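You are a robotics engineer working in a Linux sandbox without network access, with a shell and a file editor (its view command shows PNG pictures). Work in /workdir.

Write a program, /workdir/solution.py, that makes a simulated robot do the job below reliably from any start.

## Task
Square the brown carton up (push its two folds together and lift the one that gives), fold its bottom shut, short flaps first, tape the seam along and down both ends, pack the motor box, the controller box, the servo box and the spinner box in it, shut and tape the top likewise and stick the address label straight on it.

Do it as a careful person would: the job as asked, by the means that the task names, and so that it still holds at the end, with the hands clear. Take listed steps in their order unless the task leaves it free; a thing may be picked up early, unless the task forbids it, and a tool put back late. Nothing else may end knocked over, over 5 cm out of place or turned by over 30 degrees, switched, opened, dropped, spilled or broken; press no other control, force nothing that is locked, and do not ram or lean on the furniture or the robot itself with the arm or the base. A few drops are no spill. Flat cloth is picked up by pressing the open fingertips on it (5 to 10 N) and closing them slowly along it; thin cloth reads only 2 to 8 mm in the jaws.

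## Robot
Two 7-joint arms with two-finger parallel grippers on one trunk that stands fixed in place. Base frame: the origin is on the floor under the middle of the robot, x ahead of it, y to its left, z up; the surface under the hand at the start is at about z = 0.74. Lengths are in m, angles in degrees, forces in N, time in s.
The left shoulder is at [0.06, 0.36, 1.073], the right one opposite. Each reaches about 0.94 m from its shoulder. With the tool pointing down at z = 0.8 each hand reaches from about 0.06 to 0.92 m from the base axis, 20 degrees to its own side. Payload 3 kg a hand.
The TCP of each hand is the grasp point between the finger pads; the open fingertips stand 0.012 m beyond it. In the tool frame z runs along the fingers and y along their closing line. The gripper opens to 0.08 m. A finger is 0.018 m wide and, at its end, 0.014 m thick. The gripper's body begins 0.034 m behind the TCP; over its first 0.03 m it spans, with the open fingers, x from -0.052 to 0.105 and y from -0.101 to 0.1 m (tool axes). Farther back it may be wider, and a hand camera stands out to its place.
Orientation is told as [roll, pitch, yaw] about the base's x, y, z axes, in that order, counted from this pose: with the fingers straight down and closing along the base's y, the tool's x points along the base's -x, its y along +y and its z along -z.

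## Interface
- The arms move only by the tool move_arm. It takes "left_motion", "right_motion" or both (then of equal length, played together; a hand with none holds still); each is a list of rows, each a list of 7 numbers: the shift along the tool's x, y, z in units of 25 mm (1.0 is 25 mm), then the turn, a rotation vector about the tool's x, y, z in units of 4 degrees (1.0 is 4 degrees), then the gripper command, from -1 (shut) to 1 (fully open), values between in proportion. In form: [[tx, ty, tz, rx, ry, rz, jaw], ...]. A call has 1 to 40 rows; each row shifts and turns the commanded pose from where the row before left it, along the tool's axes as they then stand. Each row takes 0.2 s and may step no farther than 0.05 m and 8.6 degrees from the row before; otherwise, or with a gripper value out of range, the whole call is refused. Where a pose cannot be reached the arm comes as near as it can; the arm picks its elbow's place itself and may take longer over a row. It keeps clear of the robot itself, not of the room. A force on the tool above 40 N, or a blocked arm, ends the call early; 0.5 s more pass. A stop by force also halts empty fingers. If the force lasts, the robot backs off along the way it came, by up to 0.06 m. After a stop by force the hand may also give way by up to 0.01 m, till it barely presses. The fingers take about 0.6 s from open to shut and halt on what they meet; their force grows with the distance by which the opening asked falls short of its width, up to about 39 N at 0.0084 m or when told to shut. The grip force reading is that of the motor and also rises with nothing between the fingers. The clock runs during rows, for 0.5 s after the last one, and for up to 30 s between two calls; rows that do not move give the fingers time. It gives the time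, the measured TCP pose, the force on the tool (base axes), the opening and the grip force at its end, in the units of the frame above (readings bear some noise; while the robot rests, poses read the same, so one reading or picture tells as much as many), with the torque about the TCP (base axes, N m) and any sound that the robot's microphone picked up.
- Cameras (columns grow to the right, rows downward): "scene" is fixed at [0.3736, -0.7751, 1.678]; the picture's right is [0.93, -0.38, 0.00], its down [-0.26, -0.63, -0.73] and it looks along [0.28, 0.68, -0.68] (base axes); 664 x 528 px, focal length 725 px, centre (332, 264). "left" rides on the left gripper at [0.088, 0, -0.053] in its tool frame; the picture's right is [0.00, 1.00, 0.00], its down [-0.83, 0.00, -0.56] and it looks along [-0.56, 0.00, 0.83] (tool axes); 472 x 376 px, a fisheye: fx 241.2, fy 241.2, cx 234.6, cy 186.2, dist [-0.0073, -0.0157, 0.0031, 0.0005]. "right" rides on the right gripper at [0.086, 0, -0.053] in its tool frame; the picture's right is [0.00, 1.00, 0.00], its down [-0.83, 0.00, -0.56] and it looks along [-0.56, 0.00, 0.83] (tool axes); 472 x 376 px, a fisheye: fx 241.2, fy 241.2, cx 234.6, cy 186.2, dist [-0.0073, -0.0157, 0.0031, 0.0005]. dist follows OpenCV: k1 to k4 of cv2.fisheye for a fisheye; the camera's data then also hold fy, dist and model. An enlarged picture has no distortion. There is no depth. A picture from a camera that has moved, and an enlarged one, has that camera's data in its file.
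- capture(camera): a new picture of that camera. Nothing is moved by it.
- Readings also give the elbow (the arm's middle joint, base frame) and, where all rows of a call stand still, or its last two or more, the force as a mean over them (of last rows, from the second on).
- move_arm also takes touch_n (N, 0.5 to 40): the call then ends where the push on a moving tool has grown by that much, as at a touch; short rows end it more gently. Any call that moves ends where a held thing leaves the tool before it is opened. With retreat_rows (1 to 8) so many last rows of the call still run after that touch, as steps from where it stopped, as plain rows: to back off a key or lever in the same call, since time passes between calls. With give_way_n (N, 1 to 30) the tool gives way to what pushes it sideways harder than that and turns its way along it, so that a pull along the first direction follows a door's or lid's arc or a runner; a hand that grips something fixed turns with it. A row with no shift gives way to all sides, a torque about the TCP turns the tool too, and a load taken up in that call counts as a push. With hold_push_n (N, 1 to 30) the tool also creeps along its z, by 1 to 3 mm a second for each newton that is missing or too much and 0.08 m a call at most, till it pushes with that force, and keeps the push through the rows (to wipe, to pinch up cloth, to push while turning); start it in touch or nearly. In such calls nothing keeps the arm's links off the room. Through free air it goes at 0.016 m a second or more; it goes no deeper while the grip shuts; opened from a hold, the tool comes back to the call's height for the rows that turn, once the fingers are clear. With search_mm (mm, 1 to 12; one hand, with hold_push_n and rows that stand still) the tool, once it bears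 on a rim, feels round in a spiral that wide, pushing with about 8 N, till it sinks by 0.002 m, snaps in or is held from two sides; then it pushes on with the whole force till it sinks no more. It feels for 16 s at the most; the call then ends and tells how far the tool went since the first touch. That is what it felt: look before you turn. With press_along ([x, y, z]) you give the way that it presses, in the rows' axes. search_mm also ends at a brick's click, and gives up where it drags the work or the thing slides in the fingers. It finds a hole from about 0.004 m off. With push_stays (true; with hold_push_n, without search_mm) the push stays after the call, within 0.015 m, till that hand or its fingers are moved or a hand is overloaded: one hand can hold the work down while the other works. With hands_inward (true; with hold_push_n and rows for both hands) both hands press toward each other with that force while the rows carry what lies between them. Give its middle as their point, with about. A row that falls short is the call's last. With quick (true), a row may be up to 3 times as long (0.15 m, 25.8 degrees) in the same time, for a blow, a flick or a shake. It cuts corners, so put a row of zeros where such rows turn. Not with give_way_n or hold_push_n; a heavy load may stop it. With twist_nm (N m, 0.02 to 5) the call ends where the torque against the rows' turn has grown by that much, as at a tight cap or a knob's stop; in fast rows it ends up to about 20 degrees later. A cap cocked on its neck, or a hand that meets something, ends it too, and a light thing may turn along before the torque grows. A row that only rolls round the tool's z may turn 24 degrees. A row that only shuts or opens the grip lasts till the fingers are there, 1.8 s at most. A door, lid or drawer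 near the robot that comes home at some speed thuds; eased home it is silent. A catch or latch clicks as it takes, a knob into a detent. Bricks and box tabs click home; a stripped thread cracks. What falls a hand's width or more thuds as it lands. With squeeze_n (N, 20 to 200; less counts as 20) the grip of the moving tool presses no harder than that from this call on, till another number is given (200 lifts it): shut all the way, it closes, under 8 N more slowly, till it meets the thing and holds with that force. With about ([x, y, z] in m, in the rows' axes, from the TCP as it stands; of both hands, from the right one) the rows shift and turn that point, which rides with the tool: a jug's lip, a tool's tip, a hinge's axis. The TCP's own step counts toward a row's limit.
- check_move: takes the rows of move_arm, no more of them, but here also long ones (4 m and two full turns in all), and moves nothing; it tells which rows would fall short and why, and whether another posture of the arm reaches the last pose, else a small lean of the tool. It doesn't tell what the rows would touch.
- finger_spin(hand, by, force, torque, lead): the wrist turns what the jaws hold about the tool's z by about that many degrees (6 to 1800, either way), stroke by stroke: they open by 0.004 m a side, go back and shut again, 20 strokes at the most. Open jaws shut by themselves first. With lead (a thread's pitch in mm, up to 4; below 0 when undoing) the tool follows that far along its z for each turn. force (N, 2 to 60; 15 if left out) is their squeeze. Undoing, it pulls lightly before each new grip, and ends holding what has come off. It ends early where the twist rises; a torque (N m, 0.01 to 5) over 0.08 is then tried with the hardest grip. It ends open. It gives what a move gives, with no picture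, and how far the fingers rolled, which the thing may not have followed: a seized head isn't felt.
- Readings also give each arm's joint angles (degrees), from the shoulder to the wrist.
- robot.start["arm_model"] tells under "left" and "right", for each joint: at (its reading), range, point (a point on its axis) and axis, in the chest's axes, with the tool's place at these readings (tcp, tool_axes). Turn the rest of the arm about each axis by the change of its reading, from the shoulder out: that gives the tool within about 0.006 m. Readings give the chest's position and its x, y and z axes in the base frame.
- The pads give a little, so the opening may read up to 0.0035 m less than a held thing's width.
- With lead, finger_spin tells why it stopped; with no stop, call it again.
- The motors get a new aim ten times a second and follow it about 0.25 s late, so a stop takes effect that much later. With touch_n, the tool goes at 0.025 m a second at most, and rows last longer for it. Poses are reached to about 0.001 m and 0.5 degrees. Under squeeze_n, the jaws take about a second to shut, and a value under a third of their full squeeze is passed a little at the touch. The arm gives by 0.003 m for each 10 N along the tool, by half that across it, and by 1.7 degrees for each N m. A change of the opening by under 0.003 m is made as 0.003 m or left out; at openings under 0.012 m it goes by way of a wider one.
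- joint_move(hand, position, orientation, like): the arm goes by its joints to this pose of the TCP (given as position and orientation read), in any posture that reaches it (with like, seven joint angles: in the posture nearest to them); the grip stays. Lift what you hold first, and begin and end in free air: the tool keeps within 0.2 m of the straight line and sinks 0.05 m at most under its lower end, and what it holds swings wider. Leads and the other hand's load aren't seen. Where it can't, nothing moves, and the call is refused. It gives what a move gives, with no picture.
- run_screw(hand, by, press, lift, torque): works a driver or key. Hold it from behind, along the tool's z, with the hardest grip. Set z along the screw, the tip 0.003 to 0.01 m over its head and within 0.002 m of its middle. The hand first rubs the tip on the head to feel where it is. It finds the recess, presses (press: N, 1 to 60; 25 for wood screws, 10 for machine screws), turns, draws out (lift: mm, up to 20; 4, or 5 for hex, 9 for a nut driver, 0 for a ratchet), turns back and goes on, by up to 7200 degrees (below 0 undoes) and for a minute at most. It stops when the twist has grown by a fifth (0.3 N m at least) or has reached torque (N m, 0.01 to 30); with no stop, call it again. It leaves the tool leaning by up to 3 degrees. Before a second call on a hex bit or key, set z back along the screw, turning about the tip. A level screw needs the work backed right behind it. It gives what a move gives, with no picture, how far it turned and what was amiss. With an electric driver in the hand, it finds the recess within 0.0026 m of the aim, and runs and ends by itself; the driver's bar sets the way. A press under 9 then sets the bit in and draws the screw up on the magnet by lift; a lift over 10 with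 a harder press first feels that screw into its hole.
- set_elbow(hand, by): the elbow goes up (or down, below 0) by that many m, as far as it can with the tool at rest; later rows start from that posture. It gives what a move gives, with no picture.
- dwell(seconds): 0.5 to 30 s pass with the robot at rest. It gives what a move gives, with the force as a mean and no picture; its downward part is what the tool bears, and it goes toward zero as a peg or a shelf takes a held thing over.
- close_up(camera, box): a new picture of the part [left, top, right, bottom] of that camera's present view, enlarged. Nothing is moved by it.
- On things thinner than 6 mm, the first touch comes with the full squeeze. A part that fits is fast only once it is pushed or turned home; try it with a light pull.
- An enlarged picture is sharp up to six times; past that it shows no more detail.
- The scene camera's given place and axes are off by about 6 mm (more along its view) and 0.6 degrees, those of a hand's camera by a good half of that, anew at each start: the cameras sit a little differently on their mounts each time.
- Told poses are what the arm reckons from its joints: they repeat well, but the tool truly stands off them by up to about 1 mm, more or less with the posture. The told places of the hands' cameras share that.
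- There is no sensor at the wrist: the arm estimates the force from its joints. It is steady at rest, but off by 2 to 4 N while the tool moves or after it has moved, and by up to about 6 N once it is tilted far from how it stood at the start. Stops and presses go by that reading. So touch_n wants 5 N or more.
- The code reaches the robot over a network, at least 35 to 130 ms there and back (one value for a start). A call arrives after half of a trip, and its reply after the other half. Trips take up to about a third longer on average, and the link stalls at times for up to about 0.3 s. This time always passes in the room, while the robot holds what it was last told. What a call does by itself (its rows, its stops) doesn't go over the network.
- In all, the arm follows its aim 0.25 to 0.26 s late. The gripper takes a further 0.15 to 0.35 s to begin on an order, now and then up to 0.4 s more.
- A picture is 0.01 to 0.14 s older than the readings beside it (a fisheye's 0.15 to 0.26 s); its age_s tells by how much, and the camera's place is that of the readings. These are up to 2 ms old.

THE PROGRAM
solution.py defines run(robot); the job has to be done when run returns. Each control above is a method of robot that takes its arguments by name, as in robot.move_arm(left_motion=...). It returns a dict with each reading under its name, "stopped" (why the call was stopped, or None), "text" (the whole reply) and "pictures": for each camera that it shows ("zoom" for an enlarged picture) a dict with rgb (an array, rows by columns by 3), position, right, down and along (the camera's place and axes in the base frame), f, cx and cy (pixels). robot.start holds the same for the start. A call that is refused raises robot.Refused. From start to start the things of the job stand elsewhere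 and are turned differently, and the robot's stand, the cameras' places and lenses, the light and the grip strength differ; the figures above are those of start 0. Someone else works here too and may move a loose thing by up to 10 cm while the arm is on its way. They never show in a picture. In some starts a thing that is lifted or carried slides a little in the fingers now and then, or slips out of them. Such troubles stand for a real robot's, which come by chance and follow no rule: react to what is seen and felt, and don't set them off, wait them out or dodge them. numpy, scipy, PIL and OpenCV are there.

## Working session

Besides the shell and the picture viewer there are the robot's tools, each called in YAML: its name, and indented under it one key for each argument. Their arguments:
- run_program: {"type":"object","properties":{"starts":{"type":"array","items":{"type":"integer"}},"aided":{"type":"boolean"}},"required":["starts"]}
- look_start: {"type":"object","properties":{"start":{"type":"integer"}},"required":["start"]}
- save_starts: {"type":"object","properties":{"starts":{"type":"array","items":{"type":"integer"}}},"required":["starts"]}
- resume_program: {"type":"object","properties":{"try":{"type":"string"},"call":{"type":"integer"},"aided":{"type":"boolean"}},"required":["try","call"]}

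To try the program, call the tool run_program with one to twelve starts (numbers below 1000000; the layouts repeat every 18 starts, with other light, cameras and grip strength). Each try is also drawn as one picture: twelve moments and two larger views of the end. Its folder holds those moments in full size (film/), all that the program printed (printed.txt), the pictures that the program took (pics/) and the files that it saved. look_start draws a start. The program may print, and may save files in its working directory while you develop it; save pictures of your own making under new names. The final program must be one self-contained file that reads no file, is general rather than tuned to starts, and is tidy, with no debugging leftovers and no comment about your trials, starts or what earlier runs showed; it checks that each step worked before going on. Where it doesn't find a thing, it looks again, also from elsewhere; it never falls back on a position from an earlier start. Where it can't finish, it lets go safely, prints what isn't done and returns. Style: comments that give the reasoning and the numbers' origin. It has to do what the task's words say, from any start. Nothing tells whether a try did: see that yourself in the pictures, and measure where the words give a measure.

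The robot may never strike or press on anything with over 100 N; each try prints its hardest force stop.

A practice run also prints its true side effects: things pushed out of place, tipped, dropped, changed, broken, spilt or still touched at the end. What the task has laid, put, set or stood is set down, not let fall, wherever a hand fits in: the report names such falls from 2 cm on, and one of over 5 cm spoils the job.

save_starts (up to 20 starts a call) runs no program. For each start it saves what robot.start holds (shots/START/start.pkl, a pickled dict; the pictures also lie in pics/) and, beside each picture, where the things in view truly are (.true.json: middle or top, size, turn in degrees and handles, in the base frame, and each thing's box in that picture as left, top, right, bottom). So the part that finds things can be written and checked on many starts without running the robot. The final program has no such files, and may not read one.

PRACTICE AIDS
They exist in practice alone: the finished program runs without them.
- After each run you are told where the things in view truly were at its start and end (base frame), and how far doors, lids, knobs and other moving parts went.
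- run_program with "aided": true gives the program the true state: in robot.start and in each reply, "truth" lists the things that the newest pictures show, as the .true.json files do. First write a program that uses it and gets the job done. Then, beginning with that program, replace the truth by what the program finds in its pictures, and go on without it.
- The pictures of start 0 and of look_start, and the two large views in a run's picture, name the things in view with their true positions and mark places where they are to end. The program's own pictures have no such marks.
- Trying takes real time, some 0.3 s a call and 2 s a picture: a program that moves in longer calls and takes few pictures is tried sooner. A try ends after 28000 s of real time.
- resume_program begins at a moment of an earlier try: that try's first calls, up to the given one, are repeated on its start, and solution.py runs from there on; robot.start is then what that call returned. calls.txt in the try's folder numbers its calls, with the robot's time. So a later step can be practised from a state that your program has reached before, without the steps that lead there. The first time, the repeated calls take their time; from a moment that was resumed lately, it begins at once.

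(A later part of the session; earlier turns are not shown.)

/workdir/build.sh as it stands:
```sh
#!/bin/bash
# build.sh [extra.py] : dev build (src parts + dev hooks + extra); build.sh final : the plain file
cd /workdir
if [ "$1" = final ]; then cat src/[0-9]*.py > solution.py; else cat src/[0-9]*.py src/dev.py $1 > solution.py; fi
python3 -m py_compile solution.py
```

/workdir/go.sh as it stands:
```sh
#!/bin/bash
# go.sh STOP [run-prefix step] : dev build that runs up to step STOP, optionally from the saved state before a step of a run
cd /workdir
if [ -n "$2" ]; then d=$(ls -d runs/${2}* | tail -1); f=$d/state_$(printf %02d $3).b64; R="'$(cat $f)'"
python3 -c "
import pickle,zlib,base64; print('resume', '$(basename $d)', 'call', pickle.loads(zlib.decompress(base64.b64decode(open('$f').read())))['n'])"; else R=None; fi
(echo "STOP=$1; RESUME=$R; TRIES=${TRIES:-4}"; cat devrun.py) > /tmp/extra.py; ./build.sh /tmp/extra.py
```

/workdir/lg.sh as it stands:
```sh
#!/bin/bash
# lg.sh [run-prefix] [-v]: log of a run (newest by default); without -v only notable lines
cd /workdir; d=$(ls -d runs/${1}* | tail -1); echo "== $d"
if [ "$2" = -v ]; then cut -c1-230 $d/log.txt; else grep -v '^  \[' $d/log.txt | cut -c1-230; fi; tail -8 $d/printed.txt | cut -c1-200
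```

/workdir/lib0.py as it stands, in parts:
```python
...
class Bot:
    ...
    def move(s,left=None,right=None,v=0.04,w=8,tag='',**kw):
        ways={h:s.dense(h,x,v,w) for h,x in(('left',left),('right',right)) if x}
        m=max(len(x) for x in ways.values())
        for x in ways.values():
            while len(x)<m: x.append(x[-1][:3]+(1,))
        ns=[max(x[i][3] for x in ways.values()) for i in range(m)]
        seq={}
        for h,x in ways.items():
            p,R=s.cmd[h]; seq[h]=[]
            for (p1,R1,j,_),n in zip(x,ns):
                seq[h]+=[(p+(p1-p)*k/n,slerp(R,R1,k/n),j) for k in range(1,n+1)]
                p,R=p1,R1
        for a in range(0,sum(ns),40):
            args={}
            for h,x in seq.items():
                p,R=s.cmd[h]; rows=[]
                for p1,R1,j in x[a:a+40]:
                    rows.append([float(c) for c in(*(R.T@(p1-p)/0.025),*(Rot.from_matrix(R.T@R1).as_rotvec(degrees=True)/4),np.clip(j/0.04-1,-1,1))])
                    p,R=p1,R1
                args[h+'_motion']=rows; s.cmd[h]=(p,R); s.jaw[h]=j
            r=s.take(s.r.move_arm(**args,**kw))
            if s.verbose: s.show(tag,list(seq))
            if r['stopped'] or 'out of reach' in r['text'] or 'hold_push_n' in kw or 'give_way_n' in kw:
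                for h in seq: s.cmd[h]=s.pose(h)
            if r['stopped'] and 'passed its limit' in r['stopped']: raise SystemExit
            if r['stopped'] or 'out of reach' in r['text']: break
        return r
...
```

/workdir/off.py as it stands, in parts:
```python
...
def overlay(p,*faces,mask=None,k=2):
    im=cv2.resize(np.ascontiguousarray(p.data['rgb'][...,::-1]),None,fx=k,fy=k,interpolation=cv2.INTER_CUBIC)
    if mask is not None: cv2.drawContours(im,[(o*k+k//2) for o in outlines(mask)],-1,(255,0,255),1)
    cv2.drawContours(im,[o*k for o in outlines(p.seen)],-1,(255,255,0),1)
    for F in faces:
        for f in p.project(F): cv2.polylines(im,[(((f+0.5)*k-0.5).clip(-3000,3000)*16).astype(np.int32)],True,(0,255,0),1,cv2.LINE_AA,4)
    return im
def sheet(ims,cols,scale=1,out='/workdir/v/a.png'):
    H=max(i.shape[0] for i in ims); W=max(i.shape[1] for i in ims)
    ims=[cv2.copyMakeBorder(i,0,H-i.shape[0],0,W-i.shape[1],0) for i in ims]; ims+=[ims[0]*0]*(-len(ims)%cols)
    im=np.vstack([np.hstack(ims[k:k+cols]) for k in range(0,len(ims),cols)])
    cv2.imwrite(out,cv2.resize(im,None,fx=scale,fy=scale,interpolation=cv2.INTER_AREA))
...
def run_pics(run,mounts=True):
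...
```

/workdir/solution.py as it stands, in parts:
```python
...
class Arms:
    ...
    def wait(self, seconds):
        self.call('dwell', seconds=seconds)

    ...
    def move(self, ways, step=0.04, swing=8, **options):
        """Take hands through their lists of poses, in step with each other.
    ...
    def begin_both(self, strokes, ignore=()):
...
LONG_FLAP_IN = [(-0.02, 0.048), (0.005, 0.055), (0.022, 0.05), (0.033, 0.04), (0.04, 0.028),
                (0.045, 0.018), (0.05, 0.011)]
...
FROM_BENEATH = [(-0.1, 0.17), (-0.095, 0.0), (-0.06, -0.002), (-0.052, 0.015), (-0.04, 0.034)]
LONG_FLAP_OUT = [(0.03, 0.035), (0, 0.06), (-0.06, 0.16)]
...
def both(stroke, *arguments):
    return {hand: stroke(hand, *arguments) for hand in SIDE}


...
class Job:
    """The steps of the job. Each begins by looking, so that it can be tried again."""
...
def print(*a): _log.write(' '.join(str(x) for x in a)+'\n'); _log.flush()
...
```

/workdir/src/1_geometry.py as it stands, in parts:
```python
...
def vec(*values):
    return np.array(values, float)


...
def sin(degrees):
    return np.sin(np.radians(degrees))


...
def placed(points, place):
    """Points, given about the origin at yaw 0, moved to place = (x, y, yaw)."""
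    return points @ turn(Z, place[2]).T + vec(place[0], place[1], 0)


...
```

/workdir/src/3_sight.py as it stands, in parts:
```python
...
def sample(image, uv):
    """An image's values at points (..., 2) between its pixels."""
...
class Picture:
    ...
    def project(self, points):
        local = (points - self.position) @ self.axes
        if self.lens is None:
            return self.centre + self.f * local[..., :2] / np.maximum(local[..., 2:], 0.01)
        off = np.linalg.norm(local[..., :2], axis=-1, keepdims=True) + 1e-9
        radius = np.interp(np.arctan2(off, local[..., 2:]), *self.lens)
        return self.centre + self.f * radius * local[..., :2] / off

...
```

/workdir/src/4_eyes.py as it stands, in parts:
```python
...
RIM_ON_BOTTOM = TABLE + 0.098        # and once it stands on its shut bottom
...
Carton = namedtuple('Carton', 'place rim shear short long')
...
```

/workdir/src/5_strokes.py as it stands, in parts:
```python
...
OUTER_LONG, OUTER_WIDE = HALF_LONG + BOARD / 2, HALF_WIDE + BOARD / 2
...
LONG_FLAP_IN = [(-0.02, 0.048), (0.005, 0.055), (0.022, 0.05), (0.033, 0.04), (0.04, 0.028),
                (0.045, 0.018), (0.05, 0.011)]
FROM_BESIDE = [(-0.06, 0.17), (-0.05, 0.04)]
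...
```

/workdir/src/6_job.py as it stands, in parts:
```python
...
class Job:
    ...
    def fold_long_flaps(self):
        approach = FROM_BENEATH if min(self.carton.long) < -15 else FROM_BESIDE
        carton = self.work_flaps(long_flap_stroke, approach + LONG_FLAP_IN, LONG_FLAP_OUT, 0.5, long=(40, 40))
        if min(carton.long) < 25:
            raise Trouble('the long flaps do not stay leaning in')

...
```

```bash
cd /workdir; ./lg.sh 060 -v | grep -v '^  \[[0-9]*\][jd].*| $' | cut -c1-150 | tail -n +22
```

```text
  [338]m L 542,264,772 F-1,-3,2 w51  | 
  [339]d  |  motor@l(-32,-0,5)
  [341]m L 541,264,922 F1,0,-4 w51  | 
  [347]m L 587,-23,975 F-1,-2,-1 w51  | 
  [350]m L 587,-23,860 F-0,-1,3 w51  | 
  [351]m L 590,-8,858 F-1,-2,-1 w51  | 
  [352]m L 590,-8,779 F0,-0,2 w51  | 
  [353]m L 590,-9,776 F-1,-0,5 w51  | 
  [354]m L 590,-9,776 F-0,-1,2 w68  | 
  [355]m L 587,-24,976 F-1,-2,-0 w68  |  motor(595,21,763,y-10,t0)
== 10 pack the controller box (after call 357, t=559.3, real 52)
  [359]m R 450,-330,1100 F1,0,-0 w80  | 
spot controller box 0.98 [  0.615   0.365 352.238] err 0.4,-1.3,0.2
  [367]m L 612,337,838 F-2,-2,1 w65  | 
  [370]m L 612,337,793 F-0,-2,0 w65  | 
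  [371]m L 612,336,757 F-2,-1,1 w65  | 
  [372]m L 612,337,757 F-1,-1,1 w44  | 
  [373]d  |  controller@l(-30,-0,-2)
  [375]m L 612,336,908 F1,-2,-0 w44  | 
  [377]m L 586,-26,961 F1,-1,-0 w44  | 
  [380]m L 585,-26,846 F-1,-1,1 w44  | 
  [381]m L 588,-12,843 F1,-2,2 w44  | C=580,-86,790,y170,t90
  [382]m L 588,-12,799 F0,-3,4 w44  |  motor@l(-42,-1,26)
  [383]m L 588,-12,797 F-0,-1,2 w61  |  motor@l(-41,-2,24) controller@l(-29,-0,-4)
  [384]m L 586,-26,961 F0,-1,1 w61  |  motor(595,21,763,y-10,t0) controller(593,17,794,y170,t0)
== 11 pack the servo box (after call 386, t=600.5, real 81)
  [388]m R 450,-330,1100 F1,-0,-0 w80  | 
spot servo box 0.98 [  0.74    0.169 305.893] err 0.5,-0.7,-0.1
spot servo box 0.98 [  0.74    0.169 305.895] err 0.4,-0.7,-0.1
  [399]m L 740,204,869 F0,-3,-1 w33  | 
  [402]m L 740,179,804 F1,-2,2 w15  | 
  [403]m L 740,173,788 F1,1,1 w15  | 
  [404]m L 740,173,786 F1,0,2 w15  | 
  [405]m L 740,173,785 F-1,0,4 w15  | 
  [406]m L 740,173,785 F-2,0,7 w15  | 
  [407]m L 645,223,785 F3,-5,6 w15  |  servo(648,219,755,y126,t0)
  [408]m L 644,254,869 F-0,-2,-1 w15  | 
spot servo box 0.99 [  0.647   0.219 305.906] err 0.4,-1.3,-0.1
spot servo box 0.99 [  0.647   0.219 125.944] err 0.4,-1.0,-0.1
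  [419]m L 639,230,850 F0,-1,2 w80  | 
  [422]m L 638,230,804 F0,1,3 w80  | 
  [423]m L 639,231,770 F-1,-1,2 w80  | 
  [424]m L 639,231,769 F-0,-2,2 w61  | 
  [425]d  |  servo@l(10,-0,17)
  [427]m L 639,229,919 F0,-1,-1 w61  | 
  [430]m L 585,-35,973 F0,-1,1 w61  | 
  [433]m L 584,-34,859 F-1,-1,0 w61  | 
[434]m L 582,-49,854 F0,1,0 w61  | C=579,-88,790,y170,t90 JUMP motor(594,18,763,y-10,t0) controller(592,14,794,y170,t0)
  [435]m L 582,-50,777 F1,-3,3 w61  | ft=-76 C=579,-89,790,y170,t90
[436]m L 582,-50,777 F0,-1,3 w61 q35,43,2,103,25,29,95 STOP stopped in row 2 (left hand): the force on the tool changed by as much as was asked; the c
  [437]m L 582,-50,777 F-0,-1,2 w78  |  servo@l(9,-0,21)
  [438]m L 585,-35,973 F-0,-1,-2 w78  | ft=-75 servo(580,-63,759,y80,t0)
== 12 pack the spinner box (after call 440, t=673.2, real 125)
  [442]m R 450,-330,1100 F1,-1,-0 w80  | 
spot spinner box 0.98 [0.754 0.277 0.108] err 0.8,-1.2,0.1
  [451]m L 749,277,854 F-1,-1,0 w66  | 
  [454]m L 748,276,809 F-0,-1,1 w66  | 
  [455]m L 748,276,774 F0,-2,2 w66  | 
  [456]m L 748,276,774 F-0,-1,2 w43  | 
  [457]d  |  spinner@l(1,-1,14)
  [459]m L 750,276,924 F-1,-2,-1 w43  | 
  [467]m L 584,-41,977 F0,-3,2 w43  | 
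  [470]m L 584,-41,862 F1,-1,2 w43  | 
  [471]m L 581,-56,858 F0,0,2 w43  | 
  [472]m L 581,-55,807 F-1,-2,4 w43  |  servo@l(-5,-0,48)
  [473]m L 581,-55,806 F-1,-2,2 w60  | 
  [474]m L 584,-40,977 F1,-0,-0 w60  |  servo(580,-63,759,y80,t0) spinner(581,-60,794,y-10,t0)
== 13 look at the packed carton (after call 476, t=727.3, real 159)
carton 0.90 [ 0.589 -0.014 -9.971] sh-3 [-0. -0.] [-73. -72.] err 0.4,-0.8,0.0 true lw87 [98, 97, 90, 90, 0, 0, -75, -75]
== 14 fold the top's short flaps (after call 485, t=738.5, real 166)
  [492]m L 411,25,975 F-0,-2,2 w80 R 767,-50,975 F0,-1,0 w80  | 
  [495]m L 410,24,895 F2,-0,1 w80 R 767,-50,896 F1,-0,1 w80  | 
  [496]m L 448,18,815 F6,-2,-1 w80 R 730,-43,814 F-5,0,-2 w80  | lt=172 rb=96 rt=168 C=578,-90,790,y170,t89
  [497]d  | rt=169
  [498]m L 450,17,975 F0,-2,-0 w80 R 728,-43,976 F2,-1,-2 w80  | lt=100 rt=98 C=578,-90,790,y170,t90
carton 0.94 [ 0.589 -0.014 -9.735] sh-2 [98. 98.] [-73. -72.] err 0.6,-0.5,0.3 true lw87 [96, 97, 90, 90, 98, 100, -75, -75]
== 15 fold the top's long flaps (after call 508, t=778.6, real 188)
  [514]m L 622,174,1013 F1,-2,1 w70 R 555,-203,1014 F1,-1,-0 w70  | 
  [517]m L 620,169,844 F1,-2,2 w70 R 557,-199,844 F-1,-1,-1 w70  | 
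[518]m L 597,28,856 F1,2,9 w70 R 582,-56,857 F-1,-5,6 w70  | kt=87 ft=86 C=577,-90,790,y171,t90 JUMP motor(592,16,763,y-9,t0)
  [520]m L 614,134,1003 F1,-4,0 w70 R 562,-163,1004 F0,1,-2 w70  | kt=23 ft=22
carton 0.75 [ 0.586 -0.015 -9.517] sh-3 [98. 98.] [38. 23.] err -0.7,-0.7,-0.5 true lw87 [96, 97, 90, 90, 98, 100, 23, 22]
Trouble: the long flaps do not stay leaning in.
FAILED Trouble('1 attempts have failed') 
  [531]m L 450,330,1100 F-0,-2,-1 w70  | 
  [534]m R 450,-330,1100 F2,-0,-1 w70  | 
END 534 822.6 real 212
```

```bash
cd /workdir; cat > /tmp/x.py <<'E'
def exp(self):
    arms=self.arms; c=self.carton
    arms.begin_both(both(long_flap_stroke,c,FROM_BENEATH+LONG_FLAP_IN+LONG_FLAP_OUT),['carton'])
    arms.move(both(long_flap_stroke,c,FROM_BENEATH[1:2]),step=0.025)
    arms.move(both(long_flap_stroke,c,FROM_BENEATH[2:]+LONG_FLAP_IN),step=0.008)
    back=[(0.03,0.035),(0,0.06),(-0.02,0.06)]
    for hold,deep in((0.5,0.011),(0.5,0.011),(10,0.011),(0.5,0.005),(10,0.005),(25,0.005)):
        arms.move(both(long_flap_stroke,c,LONG_FLAP_IN[1:-1]+[(0.05,deep)]),step=0.008)
        arms.wait(hold); print('hold',hold,deep)
        arms.move(both(long_flap_stroke,c,back),step=0.015)
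    arms.wait(20); arms.move(both(long_flap_stroke,c,LONG_FLAP_OUT[-1:]))
    raise SystemExit
Job.fold_long_flaps=exp
E
TRIES=1 ./go.sh 15 060 15; cat /tmp/x.py | sed 's/    raise SystemExit//' >> solution.py
```

```text
resume 060_start15 call 508
```

resume_program:
  try: "060_start15"
  call: 508
  aided: true

```text
start 15: the program ran to its end; ended at 905 s after 28 calls; force stops 0; side effects: none; picture: runs/061_start15/film.png
truly, at the start (base frame, m): brown carton middle [0.557, -0.014, 0.742], turned -97.0 degrees; motor box middle [0.553, 0.176, 0.759], turned 133.0 degrees; brown carton inside top [0.515, -0.009, 0.818], turned -97.0 degrees; controller box middle [0.615, 0.366, 0.752], turned 172.0 degrees; servo box middle [0.74, 0.17, 0.755], turned 126.0 degrees; spinner box middle [0.753, 0.278, 0.76], turned 90.0 degrees; address label middle [0.868, 0.314, 0.815], turned -92.0 degrees; brown carton back wall middle [0.538, -0.163, 0.751], turned to 178.0 degrees (shut 90.0, open 0.0); brown carton back top flap middle [0.624, -0.174, 0.751], turned to 0.0 degrees (shut 90.0, open 0.0); brown carton back bottom flap middle [0.452, -0.152, 0.751], turned to 0.0 degrees (shut 90.0, open 0.0); brown carton front top flap middle [0.643, -0.025, 0.742], turned to 0.0 degrees (shut 90.0, open 0.0); brown carton left wall middle [0.561, 0.021, 0.748], turned to 2.0 degrees (shut 90.0, open 0.0); brown carton front bottom flap middle [0.471, -0.003, 0.742], turned to 0.0 degrees (shut 90.0, open 0.0); brown carton left top flap middle [0.643, 0.01, 0.748], turned to 0.0 degrees (shut 90.0, open 0.0); brown carton left bottom flap middle [0.48, 0.031, 0.748], turned to 0.0 degrees (shut 90.0, open 0.0); red tape gun middle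 [0.641, -0.413, 0.769], turned 35.0 degrees
truly, at the end (base frame, m): brown carton middle [0.577, -0.09, 0.79], turned 170.0 degrees; motor box middle [0.593, 0.017, 0.763], turned -9.0 degrees; brown carton inside top [0.59, -0.014, 0.748], turned 170.0 degrees; controller box middle [0.59, 0.013, 0.794], turned 171.0 degrees; servo box middle [0.578, -0.064, 0.759], turned 80.0 degrees; spinner box middle [0.579, -0.06, 0.793], turned -10.0 degrees; address label middle [0.868, 0.314, 0.815], turned -92.0 degrees; brown carton back top flap middle [0.593, 0.04, 0.869], turned to 35.9 degrees (shut 90.0, open 0.0); brown carton front top flap middle [0.581, -0.068, 0.869], turned to 36.0 degrees (shut 90.0, open 0.0); brown carton back wall middle [0.596, 0.062, 0.79], turned to 92.6 degrees (shut 90.0, open 0.0); brown carton right top flap middle [0.514, 0.0, 0.829], turned to 98.1 degrees (shut 90.0, open 0.0); brown carton left top flap middle [0.66, -0.028, 0.827], turned to 100.0 degrees (shut 90.0, open 0.0); brown carton left wall middle [0.697, -0.032, 0.79], turned to 87.4 degrees (shut 90.0, open 0.0); brown carton back bottom flap middle [0.59, 0.025, 0.742], turned to 90.0 degrees (shut 90.0, open 0.0); brown carton front bottom flap middle [0.584, -0.052, 0.742], turned to 90.1 degrees (shut 90.0, open 0.0); brown carton right wall middle [0.477, 0.005, 0.79], turned to 87.4 degrees (shut 90.0, open 0.0)
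truly, parts that move: brown carton back wall turns from 90 (shut) to 0 (open) degrees: 178 at the start, 92.6 to 178 on the way, 92.6 at the end; brown carton back top flap turns from 90 (shut) to 0 (open) degrees: 0 at the start, -75.4 to 90.5 on the way, 35.9 at the end; brown carton back bottom flap turns from 90 (shut) to 0 (open) degrees: 0 at the start, 0 to 90.3 on the way, 90 at the end; brown carton front top flap turns from 90 (shut) to 0 (open) degrees: 0 at the start, -77.2 to 90.6 on the way, 36 at the end; brown carton left wall turns from 90 (shut) to 0 (open) degrees: 2 at the start, 2 to 87.4 on the way, 87.4 at the end; brown carton front bottom flap turns from 90 (shut) to 0 (open) degrees: 0 at the start, 0 to 90.4 on the way, 90.1 at the end; brown carton left top flap turns from 90 (shut) to 0 (open) degrees: 0 at the start, 0 to 172 on the way, 100 at the end; brown carton left bottom flap turns from 90 (shut) to 0 (open) degrees: 0 at the start, 0 to 97.3 on the way, 97 at the end
```

```bash
cd /workdir; ./lg.sh 061 -v | grep -v '^  \[[0-9]*\][jd].*| $' | cut -c1-150
```

```text
== runs/061_start15
== 15 fold the top's long flaps (after call 508, t=778.7, real 0)
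  [509]j R 501,-177,1048 F0,-0,-1 w80 q17,-16,-1,144,42,44,-16  | kt=-75 fb=90 ft=-75 lt=100 lw=87 rb=96 rt=98 C=578,-90,790,y170,t90
  [512]j L 548,153,1036 F2,-2,2 w80 q20,-2,-5,130,42,55,4  | kb=90
  [514]m L 621,175,1014 F2,-3,1 w70 R 555,-204,1014 F1,-0,0 w70  | 
  [515]m L 620,169,844 F1,-2,3 w70 R 557,-199,844 F-0,-1,-1 w70  | lb=97
  [516]m L 596,27,858 F2,2,7 w69 R 580,-56,856 F-1,-4,5 w70  | kt=85 ft=86 C=577,-90,790,y170,t90
  [517]m L 596,28,857 F1,1,8 w70 R 581,-56,856 F-1,-5,4 w70  | 
hold 0.5 0.011
  [519]m L 607,95,904 F1,-3,2 w70 R 569,-124,904 F-0,2,-0 w70  | kt=24 ft=25
  [520]m L 596,28,858 F1,1,7 w70 R 581,-57,856 F-0,-4,4 w70  | kt=84 ft=86
hold 0.5 0.011
  [522]m L 607,95,904 F1,-3,1 w70 R 569,-125,904 F-1,-0,-2 w70  | kt=26 ft=28
  [523]m L 596,28,858 F2,1,8 w70 R 581,-57,856 F1,-3,4 w70  | kt=85 ft=86
hold 10 0.011
  [525]m L 607,96,905 F0,-3,2 w70 R 569,-125,904 F0,1,-1 w70  | kt=30 ft=32
  [526]m L 596,28,853 F1,3,12 w70 R 581,-58,853 F-2,-5,12 w70  | kt=90 ft=91
hold 0.5 0.005
  [528]m L 607,96,904 F0,-3,1 w70 R 568,-125,904 F-0,0,-0 w70  | kt=33 ft=34
  [529]m L 597,29,853 F1,0,12 w70 R 581,-58,853 F-2,-4,11 w70  | kt=90 ft=91
hold 10 0.005
  [531]m L 607,97,904 F2,-4,1 w70 R 569,-126,903 F0,1,-0 w70  | kt=36 ft=36
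  [532]m L 596,29,853 F0,2,12 w70 R 581,-58,853 F-5,-5,11 w70  | kt=90 ft=91
hold 25 0.005
  [534]m L 608,97,905 F-0,-2,2 w70 R 569,-126,903 F0,0,-1 w70  | kt=36 ft=36
  [536]m L 614,136,1004 F1,-2,-1 w70 R 562,-166,1003 F0,-0,-2 w70  | 
END 536 905.0 real 81
```

```bash
cd /workdir; python3 - <<'E'
p='src/5_strokes.py'; s=open(p).read()
s=s.replace("(0.045, 0.018), (0.05, 0.011)]","(0.045, 0.018), (0.05, 0.005)]")
open(p,'w').write(s)
p='src/6_job.py'; s=open(p).read()
s=s.replace("LONG_FLAP_OUT, 0.5, long=(40, 40))","LONG_FLAP_OUT, 15, long=(38, 38))").replace("if min(carton.long) < 25:","if min(carton.long) < 28:")
open(p,'w').write(s)
E
TRIES=1 ./go.sh 19 060 15
```

```text
resume 060_start15 call 508
```

resume_program:
  try: "060_start15"
  call: 508
  aided: true

```text
start 15: the program ran to its end; ended at 1001 s after 128 calls; force stops 1, the hardest at 40 N; side effects: parcel label is still touched; picture: runs/062_start15/film.png
truly, at the start (base frame, m): brown carton middle [0.557, -0.014, 0.742], turned -97.0 degrees; motor box middle [0.553, 0.176, 0.759], turned 133.0 degrees; brown carton inside top [0.515, -0.009, 0.818], turned -97.0 degrees; controller box middle [0.615, 0.366, 0.752], turned 172.0 degrees; servo box middle [0.74, 0.17, 0.755], turned 126.0 degrees; spinner box middle [0.753, 0.278, 0.76], turned 90.0 degrees; address label middle [0.868, 0.314, 0.815], turned -92.0 degrees; brown carton back wall middle [0.538, -0.163, 0.751], turned to 178.0 degrees (shut 90.0, open 0.0); brown carton back top flap middle [0.624, -0.174, 0.751], turned to 0.0 degrees (shut 90.0, open 0.0); brown carton back bottom flap middle [0.452, -0.152, 0.751], turned to 0.0 degrees (shut 90.0, open 0.0); brown carton front top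 flap middle [0.643, -0.025, 0.742], turned to 0.0 degrees (shut 90.0, open 0.0); brown carton left wall middle [0.561, 0.021, 0.748], turned to 2.0 degrees (shut 90.0, open 0.0); brown carton front bottom flap middle [0.471, -0.003, 0.742], turned to 0.0 degrees (shut 90.0, open 0.0); brown carton left top flap middle [0.643, 0.01, 0.748], turned to 0.0 degrees (shut 90.0, open 0.0); brown carton left bottom flap middle [0.48, 0.031, 0.748], turned to 0.0 degrees (shut 90.0, open 0.0); red tape gun middle [0.641, -0.413, 0.769], turned 35.0 degrees
truly, at the end (base frame, m): brown carton middle [0.58, -0.09, 0.79], turned 171.0 degrees; address label middle [0.448, 0.33, 1.046], turned 0.0 degrees; red tape gun middle [0.641, -0.411, 0.769], turned 35.0 degrees; brown carton front top flap middle [0.586, -0.052, 0.838], turned to 90.4 degrees (shut 90.0, open 0.0); brown carton back top flap middle [0.593, 0.025, 0.838], turned to 90.5 degrees (shut 90.0, open 0.0); brown carton right top flap middle [0.517, 0.0, 0.829], turned to 97.9 degrees (shut 90.0, open 0.0); brown carton back wall middle [0.599, 0.062, 0.79], turned to 92.6 degrees (shut 90.0, open 0.0)
truly, parts that move: brown carton back wall turns from 90 (shut) to 0 (open) degrees: 178 at the start, 92.6 to 178 on the way, 92.6 at the end; brown carton back top flap turns from 90 (shut) to 0 (open) degrees: 0 at the start, -75.1 to 90.5 on the way, 90.5 at the end; brown carton back bottom flap turns from 90 (shut) to 0 (open) degrees: 0 at the start, 0 to 90.1 on the way, 90 at the end; brown carton front top flap turns from 90 (shut) to 0 (open) degrees: 0 at the start, -75 to 90.6 on the way, 90.4 at the end; brown carton left wall turns from 90 (shut) to 0 (open) degrees: 2 at the start, 2 to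 87.4 on the way, 87.4 at the end; brown carton front bottom flap turns from 90 (shut) to 0 (open) degrees: 0 at the start, 0 to 90.3 on the way, 90 at the end; brown carton left top flap turns from 90 (shut) to 0 (open) degrees: 0 at the start, 0 to 100.3 on the way, 100 at the end; brown carton left bottom flap turns from 90 (shut) to 0 (open) degrees: 0 at the start, 0 to 97.1 on the way, 96.9 at the end
```

```bash
cd /workdir; ./lg.sh 062 -v | grep -v '^  \[[0-9]*\][jd].*| $' | cut -c1-150
```

```text
== runs/062_start15
== 15 fold the top's long flaps (after call 508, t=778.7, real 0)
  [509]j R 501,-177,1049 F-0,-1,-1 w80 q17,-16,-1,144,42,44,-17  | kb=90 kt=-75 fb=90 ft=-75 lb=97 lt=100 lw=87 rt=98 C=578,-90,790,y170,t90
  [514]m L 621,175,1014 F0,-3,2 w70 R 556,-204,1014 F0,-1,-1 w70  | 
  [517]m L 620,170,844 F2,-2,2 w70 R 557,-200,844 F0,-0,-0 w70  | rb=96
[518]m L 597,28,853 F1,2,14 w70 R 582,-58,853 F-1,-3,11 w70  | kt=90 ft=91 C=579,-93,790,y170,t90 controller(592,10,794,y171,t0) JUMP servo(580,-67,75
  [520]m L 614,135,1003 F1,-3,1 w70 R 562,-164,1003 F1,1,-1 w70  | kt=36 ft=36 C=578,-93,790,y170,t90
carton 0.89 [ 0.587 -0.017 -9.721] sh-2 [98. 98.] [34. 35.] err -0.7,-0.8,0.3 true lw87 [96, 97, 90, 90, 98, 100, 36, 36]
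== 16 tape the top (after call 528, t=828.1, real 26)
spot gun 0.93 [ 0.666 -0.384 35.564] err -0.2,2.7,0.6
  [533]m R 617,-450,871 F1,-0,0 w60  | 
  [536]m R 617,-450,806 F-0,-0,-0 w60  | 
  [537]m R 617,-450,771 F1,-1,-0 w60  | 
  [538]m R 616,-450,771 F1,-0,1 w22  | 
  [539]d  |  gun@r(-43,16,2)
  [541]m R 617,-449,990 F1,-0,-6 w22  | 
  [545]j R 743,-167,1092 F-1,-1,-7 w22 q-38,34,54,96,37,52,10  |  gun@r(-45,16,0)
  [547]m L 514,-4,976 F0,-2,-0 w80 R 762,-49,1127 F0,-0,-4 w22  | 
  [550]m L 514,-5,915 F1,-1,1 w80  | 
[551]m L 514,-5,867 F-0,-1,4 w52  | kt=76 ft=76 C=579,-93,790,y170,t90 JUMP motor(594,13,763,y-9,t0)
  [552]d  | kt=77 ft=77 C=579,-94,790,y170,t90
  [553]m L 514,-6,854 F-1,-2,10 w44  | kt=90 ft=90 gun@r(-45,18,1)
  [554]m R 757,-48,982 F0,-0,-4 w22  | 
[555]m R 726,-45,982 F7,-1,-4 w22  heard: rip | C=578,-94,790,y170,t90
[556]m R 726,-44,1019 F4,0,-8 w22  heard: rip | C=577,-94,790,y170,t90
  [557]m R 755,-48,1031 F-1,1,-4 w22  | 
[558]m R 755,-49,1029 F1,-0,4 w22  heard: rip | ft=91
[559]m R 714,-41,1028 F0,-0,2 w22  heard: rip | 
  [560]m L 598,47,871 F0,0,3 w80  | ft=90
  [561]m L 598,46,856 F1,-2,3 w80  | 
  [562]m L 599,46,854 F0,-2,8 w80  | 
  [563]m L 599,46,854 F-3,-2,15 w80  | 
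  [564]m L 599,46,854 F-0,-3,18 w80  | 
  [565]m L 599,46,854 F-2,-1,21 w80  | 
[566]m R 549,-13,1028 F1,-1,-1 w22  heard: rip, rip, rip | 
  [567]m R 285,32,904 F-0,-0,-4 w22  | 
[568]m R 291,31,904 F-4,1,-5 w22  heard: rip | 
[569]m R 292,31,873 F-7,0,-2 w22  heard: rip, rip | 
  [572]m R 289,31,874 F1,-0,-5 w22  |  gun@r(-46,17,1)
[573]m R 353,21,924 F-3,1,-6 w22  heard: snap, rip | 
  [574]m R 361,19,930 F-6,2,-5 w22  | 
  [575]m R 367,18,936 F-8,1,-2 w22  |  gun@r(-44,18,1)
  [576]m R 374,18,941 F-13,1,1 w22  | C=578,-94,790,y170,t90
[577]m R 382,16,946 F-13,3,4 w22  | C=581,-94,790,y171,t90 JUMP spinner(583,-64,793,y-10,t0)
  [578]m R 346,22,939 F1,-1,-4 w22  | 
[579]m R 300,29,1078 F0,-1,-4 w22  heard: snap | 
[580]m L 610,126,955 F2,-2,0 w80  | C=580,-90,790,y171,t90 JUMP motor(595,16,763,y-9,t0) JUMP servo(581,-64,758,y80,t0) JUMP spinner(581,-60,793,y-10,
  [582]j R 666,-504,943 F2,-1,-5 w22 q-52,20,37,123,46,26,-37  |  gun@r(-45,16,2)
  [584]m R 616,-450,921 F1,1,-4 w22  | 
  [587]m R 615,-449,796 F2,1,-3 w22  | 
  [588]m R 616,-449,771 F1,0,0 w22  | 
  [589]m R 615,-450,771 F1,-0,-1 w60  | 
  [590]m R 616,-450,889 F1,0,-2 w60  |  gun(641,-411,769,y35,t0)
carton 0.96 [ 0.589 -0.015 -9.327] sh-2 [98. 98.] [90. 83.] err -0.2,-1.0,-0.3 true lw87 [96, 97, 90, 90, 98, 100, 90, 90]
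== 17 stick the label on (after call 606, t=953.6, real 139)
  [611]m R 450,-330,1100 F2,-0,0 w60  | 
spot label 0.96 [ 0.864  0.312 -2.554] err -3.7,-1.8,-0.6
  [623]m L 776,316,959 F2,-3,-1 w60  | 
  [624]m L 804,315,825 F-1,-2,-1 w29  | 
  [627]m L 825,314,827 F-0,-2,-3 w29  | 
[628]m L 822,315,833 F2,-1,5 w0 q58,81,-65,92,144,30,-169 STOP stopped in row 1 (left hand): the force on the tool passed its limit at 40 N (the readi
Trouble: stopped in row 1 (left hand): the force on the tool passed its limit at 40 N (the readings are from after the stop); the commanded pose is no
FAILED Trouble('1 attempts have failed') 
  [629]m L 822,315,977 F2,-1,-1 w0  |  label(863,314,944,y-92,t41)
  [630]j L 744,357,907 F1,-2,-0 w0 q46,41,-51,110,90,38,-118  |  label(769,345,862,y-60,t76)
  [631]j L 654,310,939 F1,-1,1 w0 q31,19,-34,121,60,48,-77  |  label(664,285,892,y-28,t106)
  [632]j L 551,286,1029 F0,-2,2 w0 q23,-5,-22,132,30,57,-36  |  label(549,265,980,y-18,t112)
  [633]j L 450,330,1100 F1,-0,1 w0 q5,-29,-0,143,-0,66,4  |  label(448,330,1047,y0,t91)
  [634]m L 451,330,1100 F0,-0,2 w0  | 
  [636]m R 450,-330,1100 F0,-0,-1 w60  | 
END 636 1000.6 real 163
```

```bash
cd /workdir; cat > t12.py <<'E'
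from off import *
S=run_pics('062'); print([(s['n'],s['hand'][0]) for s in S])
S=S[-5:]
sheet([overlay(s['pic'],k=1) for s in S],3)
E
python3 t12.py
```

```text
[(516, 'r'), (524, 'l'), (528, 'r'), (531, 'r'), (535, 'r'), (540, 'r'), (549, 'r'), (571, 'r'), (586, 'r'), (594, 'l'), (597, 'r'), (602, 'r'), (606, 'l'), (618, 'l'), (626, 'l')]
```

View /workdir/v/a.png

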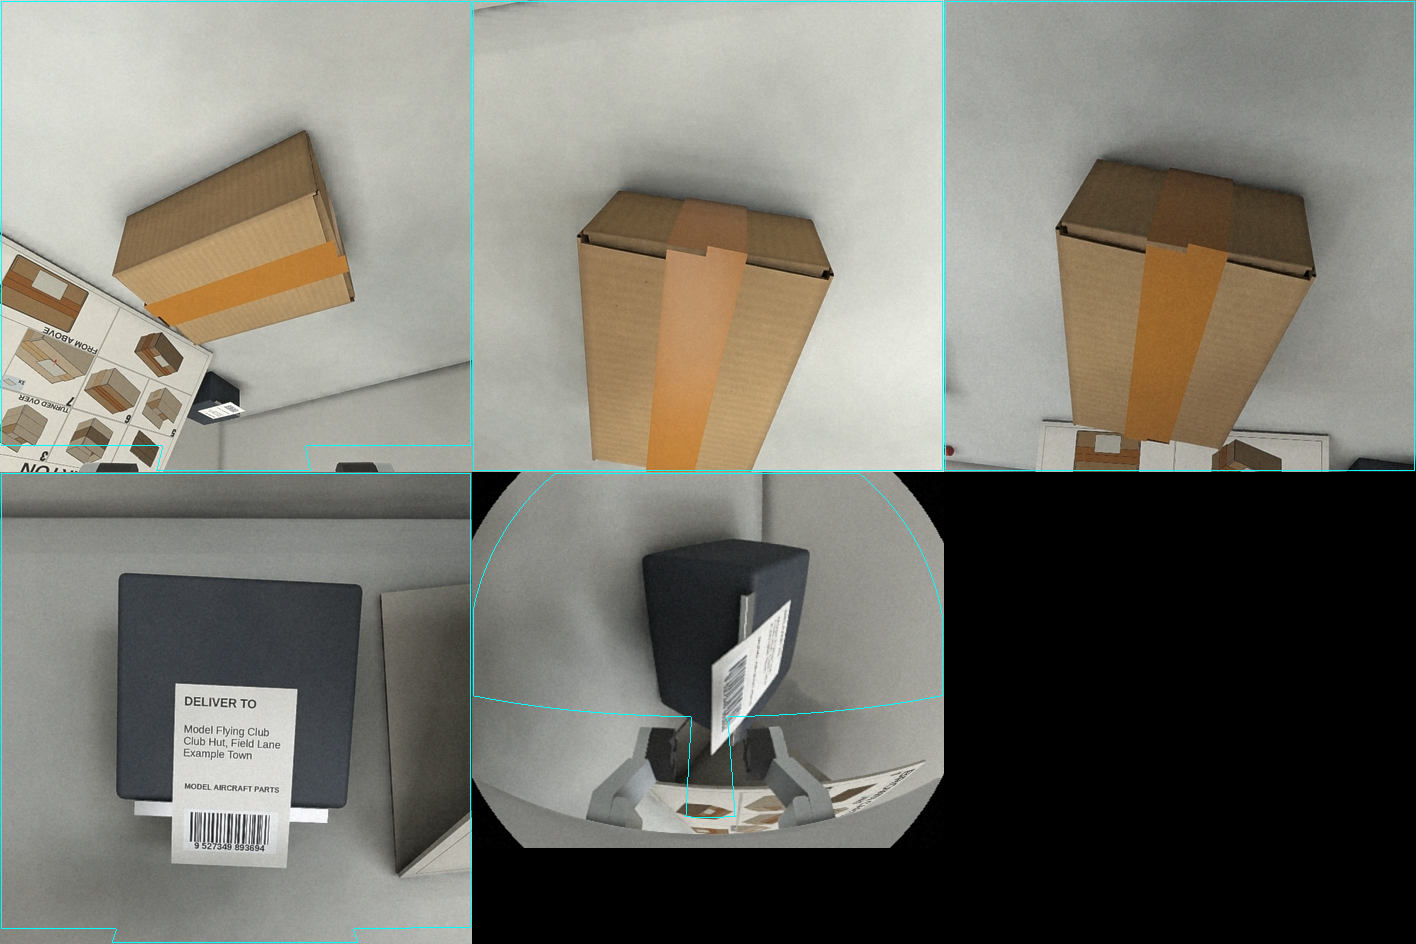

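```bash
cd /workdir; cat > t12.py <<'E'
from off import *
S={s['n']:s for s in run_pics('062')}
c=Carton(vec(0.589,-0.015,-9.33),RIM_ON_BOTTOM,-2.4,(98,98),(90,90)); top=c.rim+0.002
for n,end in((602,1),(606,-1)):
    p=S[n]['pic']
    rows=[(end*x,top) for x in(0.0,0.025,0.05,0.075,0.1)]+[(end*OUTER_LONG,top-d) for d in(0.015,0.028,0.041,0.06,0.08)]
    for x,z in rows:
        ys=np.arange(-0.06,0.061,0.012); pts=placed(vec(*[(x+y*sin(c.shear)*(z<top),y,z) for y in ys]),c.place); uv=p.project(pts)
        h=sample(cv2.GaussianBlur(p.hue,(0,0),2),uv); s=sample(cv2.GaussianBlur(p.saturation,(0,0),2),uv)
        print(f'{x:.3f} {top-z:.3f}',h.round().astype(int),(s*100).round().astype(int))
E
python3 t12.py
```

```text
0.000 0.000 [33 33 34 33 29 29 29 29 32 31 31] [37 38 37 41 57 56 57 59 39 39 39]
0.025 0.000 [34 34 33 32 28 28 28 29 32 32 31] [37 38 38 40 50 49 49 53 39 39 40]
0.050 0.000 [33 33 32 32 28 27 28 28 31 32 32] [37 38 38 40 46 44 45 49 39 39 39]
0.075 0.000 [33 33 33 31 28 27 28 28 31 31 31] [38 38 38 40 46 42 42 46 39 40 40]
0.100 0.000 [32 32 32 31 27 27 27 27 31 31 31] [37 37 38 41 48 44 41 44 38 38 37]
0.114 0.015 [33 33 32 32 26 27 26 27 33 32 33] [41 40 40 42 51 51 50 52 40 41 40]
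0.114 0.028 [32 32 32 32 26 26 26 27 33 33 33] [41 40 41 42 50 49 49 51 41 41 41]
0.114 0.041 [32 32 32 31 26 26 26 27 32 33 33] [40 40 40 42 48 48 48 49 41 41 40]
0.114 0.060 [32 33 32 32 26 26 26 27 32 33 33] [40 39 39 41 46 47 47 49 40 40 41]
0.114 0.080 [34 32 33 32 25 25 25 27 33 33 33] [36 36 36 38 40 41 41 42 36 37 36]
-0.000 0.000 [33 33 34 32 31 31 31 31 32 31 30] [38 38 38 62 80 80 81 57 40 39 40]
-0.025 0.000 [33 33 34 32 31 31 31 32 32 32 32] [38 38 38 61 81 82 81 59 39 39 40]
-0.050 0.000 [33 33 34 31 31 31 31 32 32 32 32] [38 38 37 59 83 81 82 61 39 39 39]
-0.075 0.000 [32 33 33 31 31 31 31 32 32 33 32] [37 38 38 58 83 83 82 64 38 38 39]
-0.100 0.000 [32 32 33 31 30 30 30 31 33 33 33] [36 37 37 54 80 80 79 64 38 38 38]
-0.114 0.015 [31 33 32 30 28 29 29 30 33 34 33] [39 38 38 50 57 57 57 50 37 38 37]
-0.114 0.028 [32 34 33 31 27 28 28 30 35 33 32] [39 39 39 49 55 55 56 50 37 38 37]
-0.114 0.041 [34 34 33 31 28 29 28 31 33 32 33] [40 39 40 50 55 54 54 49 39 38 39]
-0.114 0.060 [32 34 34 31 28 29 28 29 33 35 32] [39 38 40 47 54 52 53 47 38 37 38]
-0.114 0.080 [34 35 33 29 27 28 27 28 35 34 33] [37 38 37 45 49 47 46 43 37 38 37]
```

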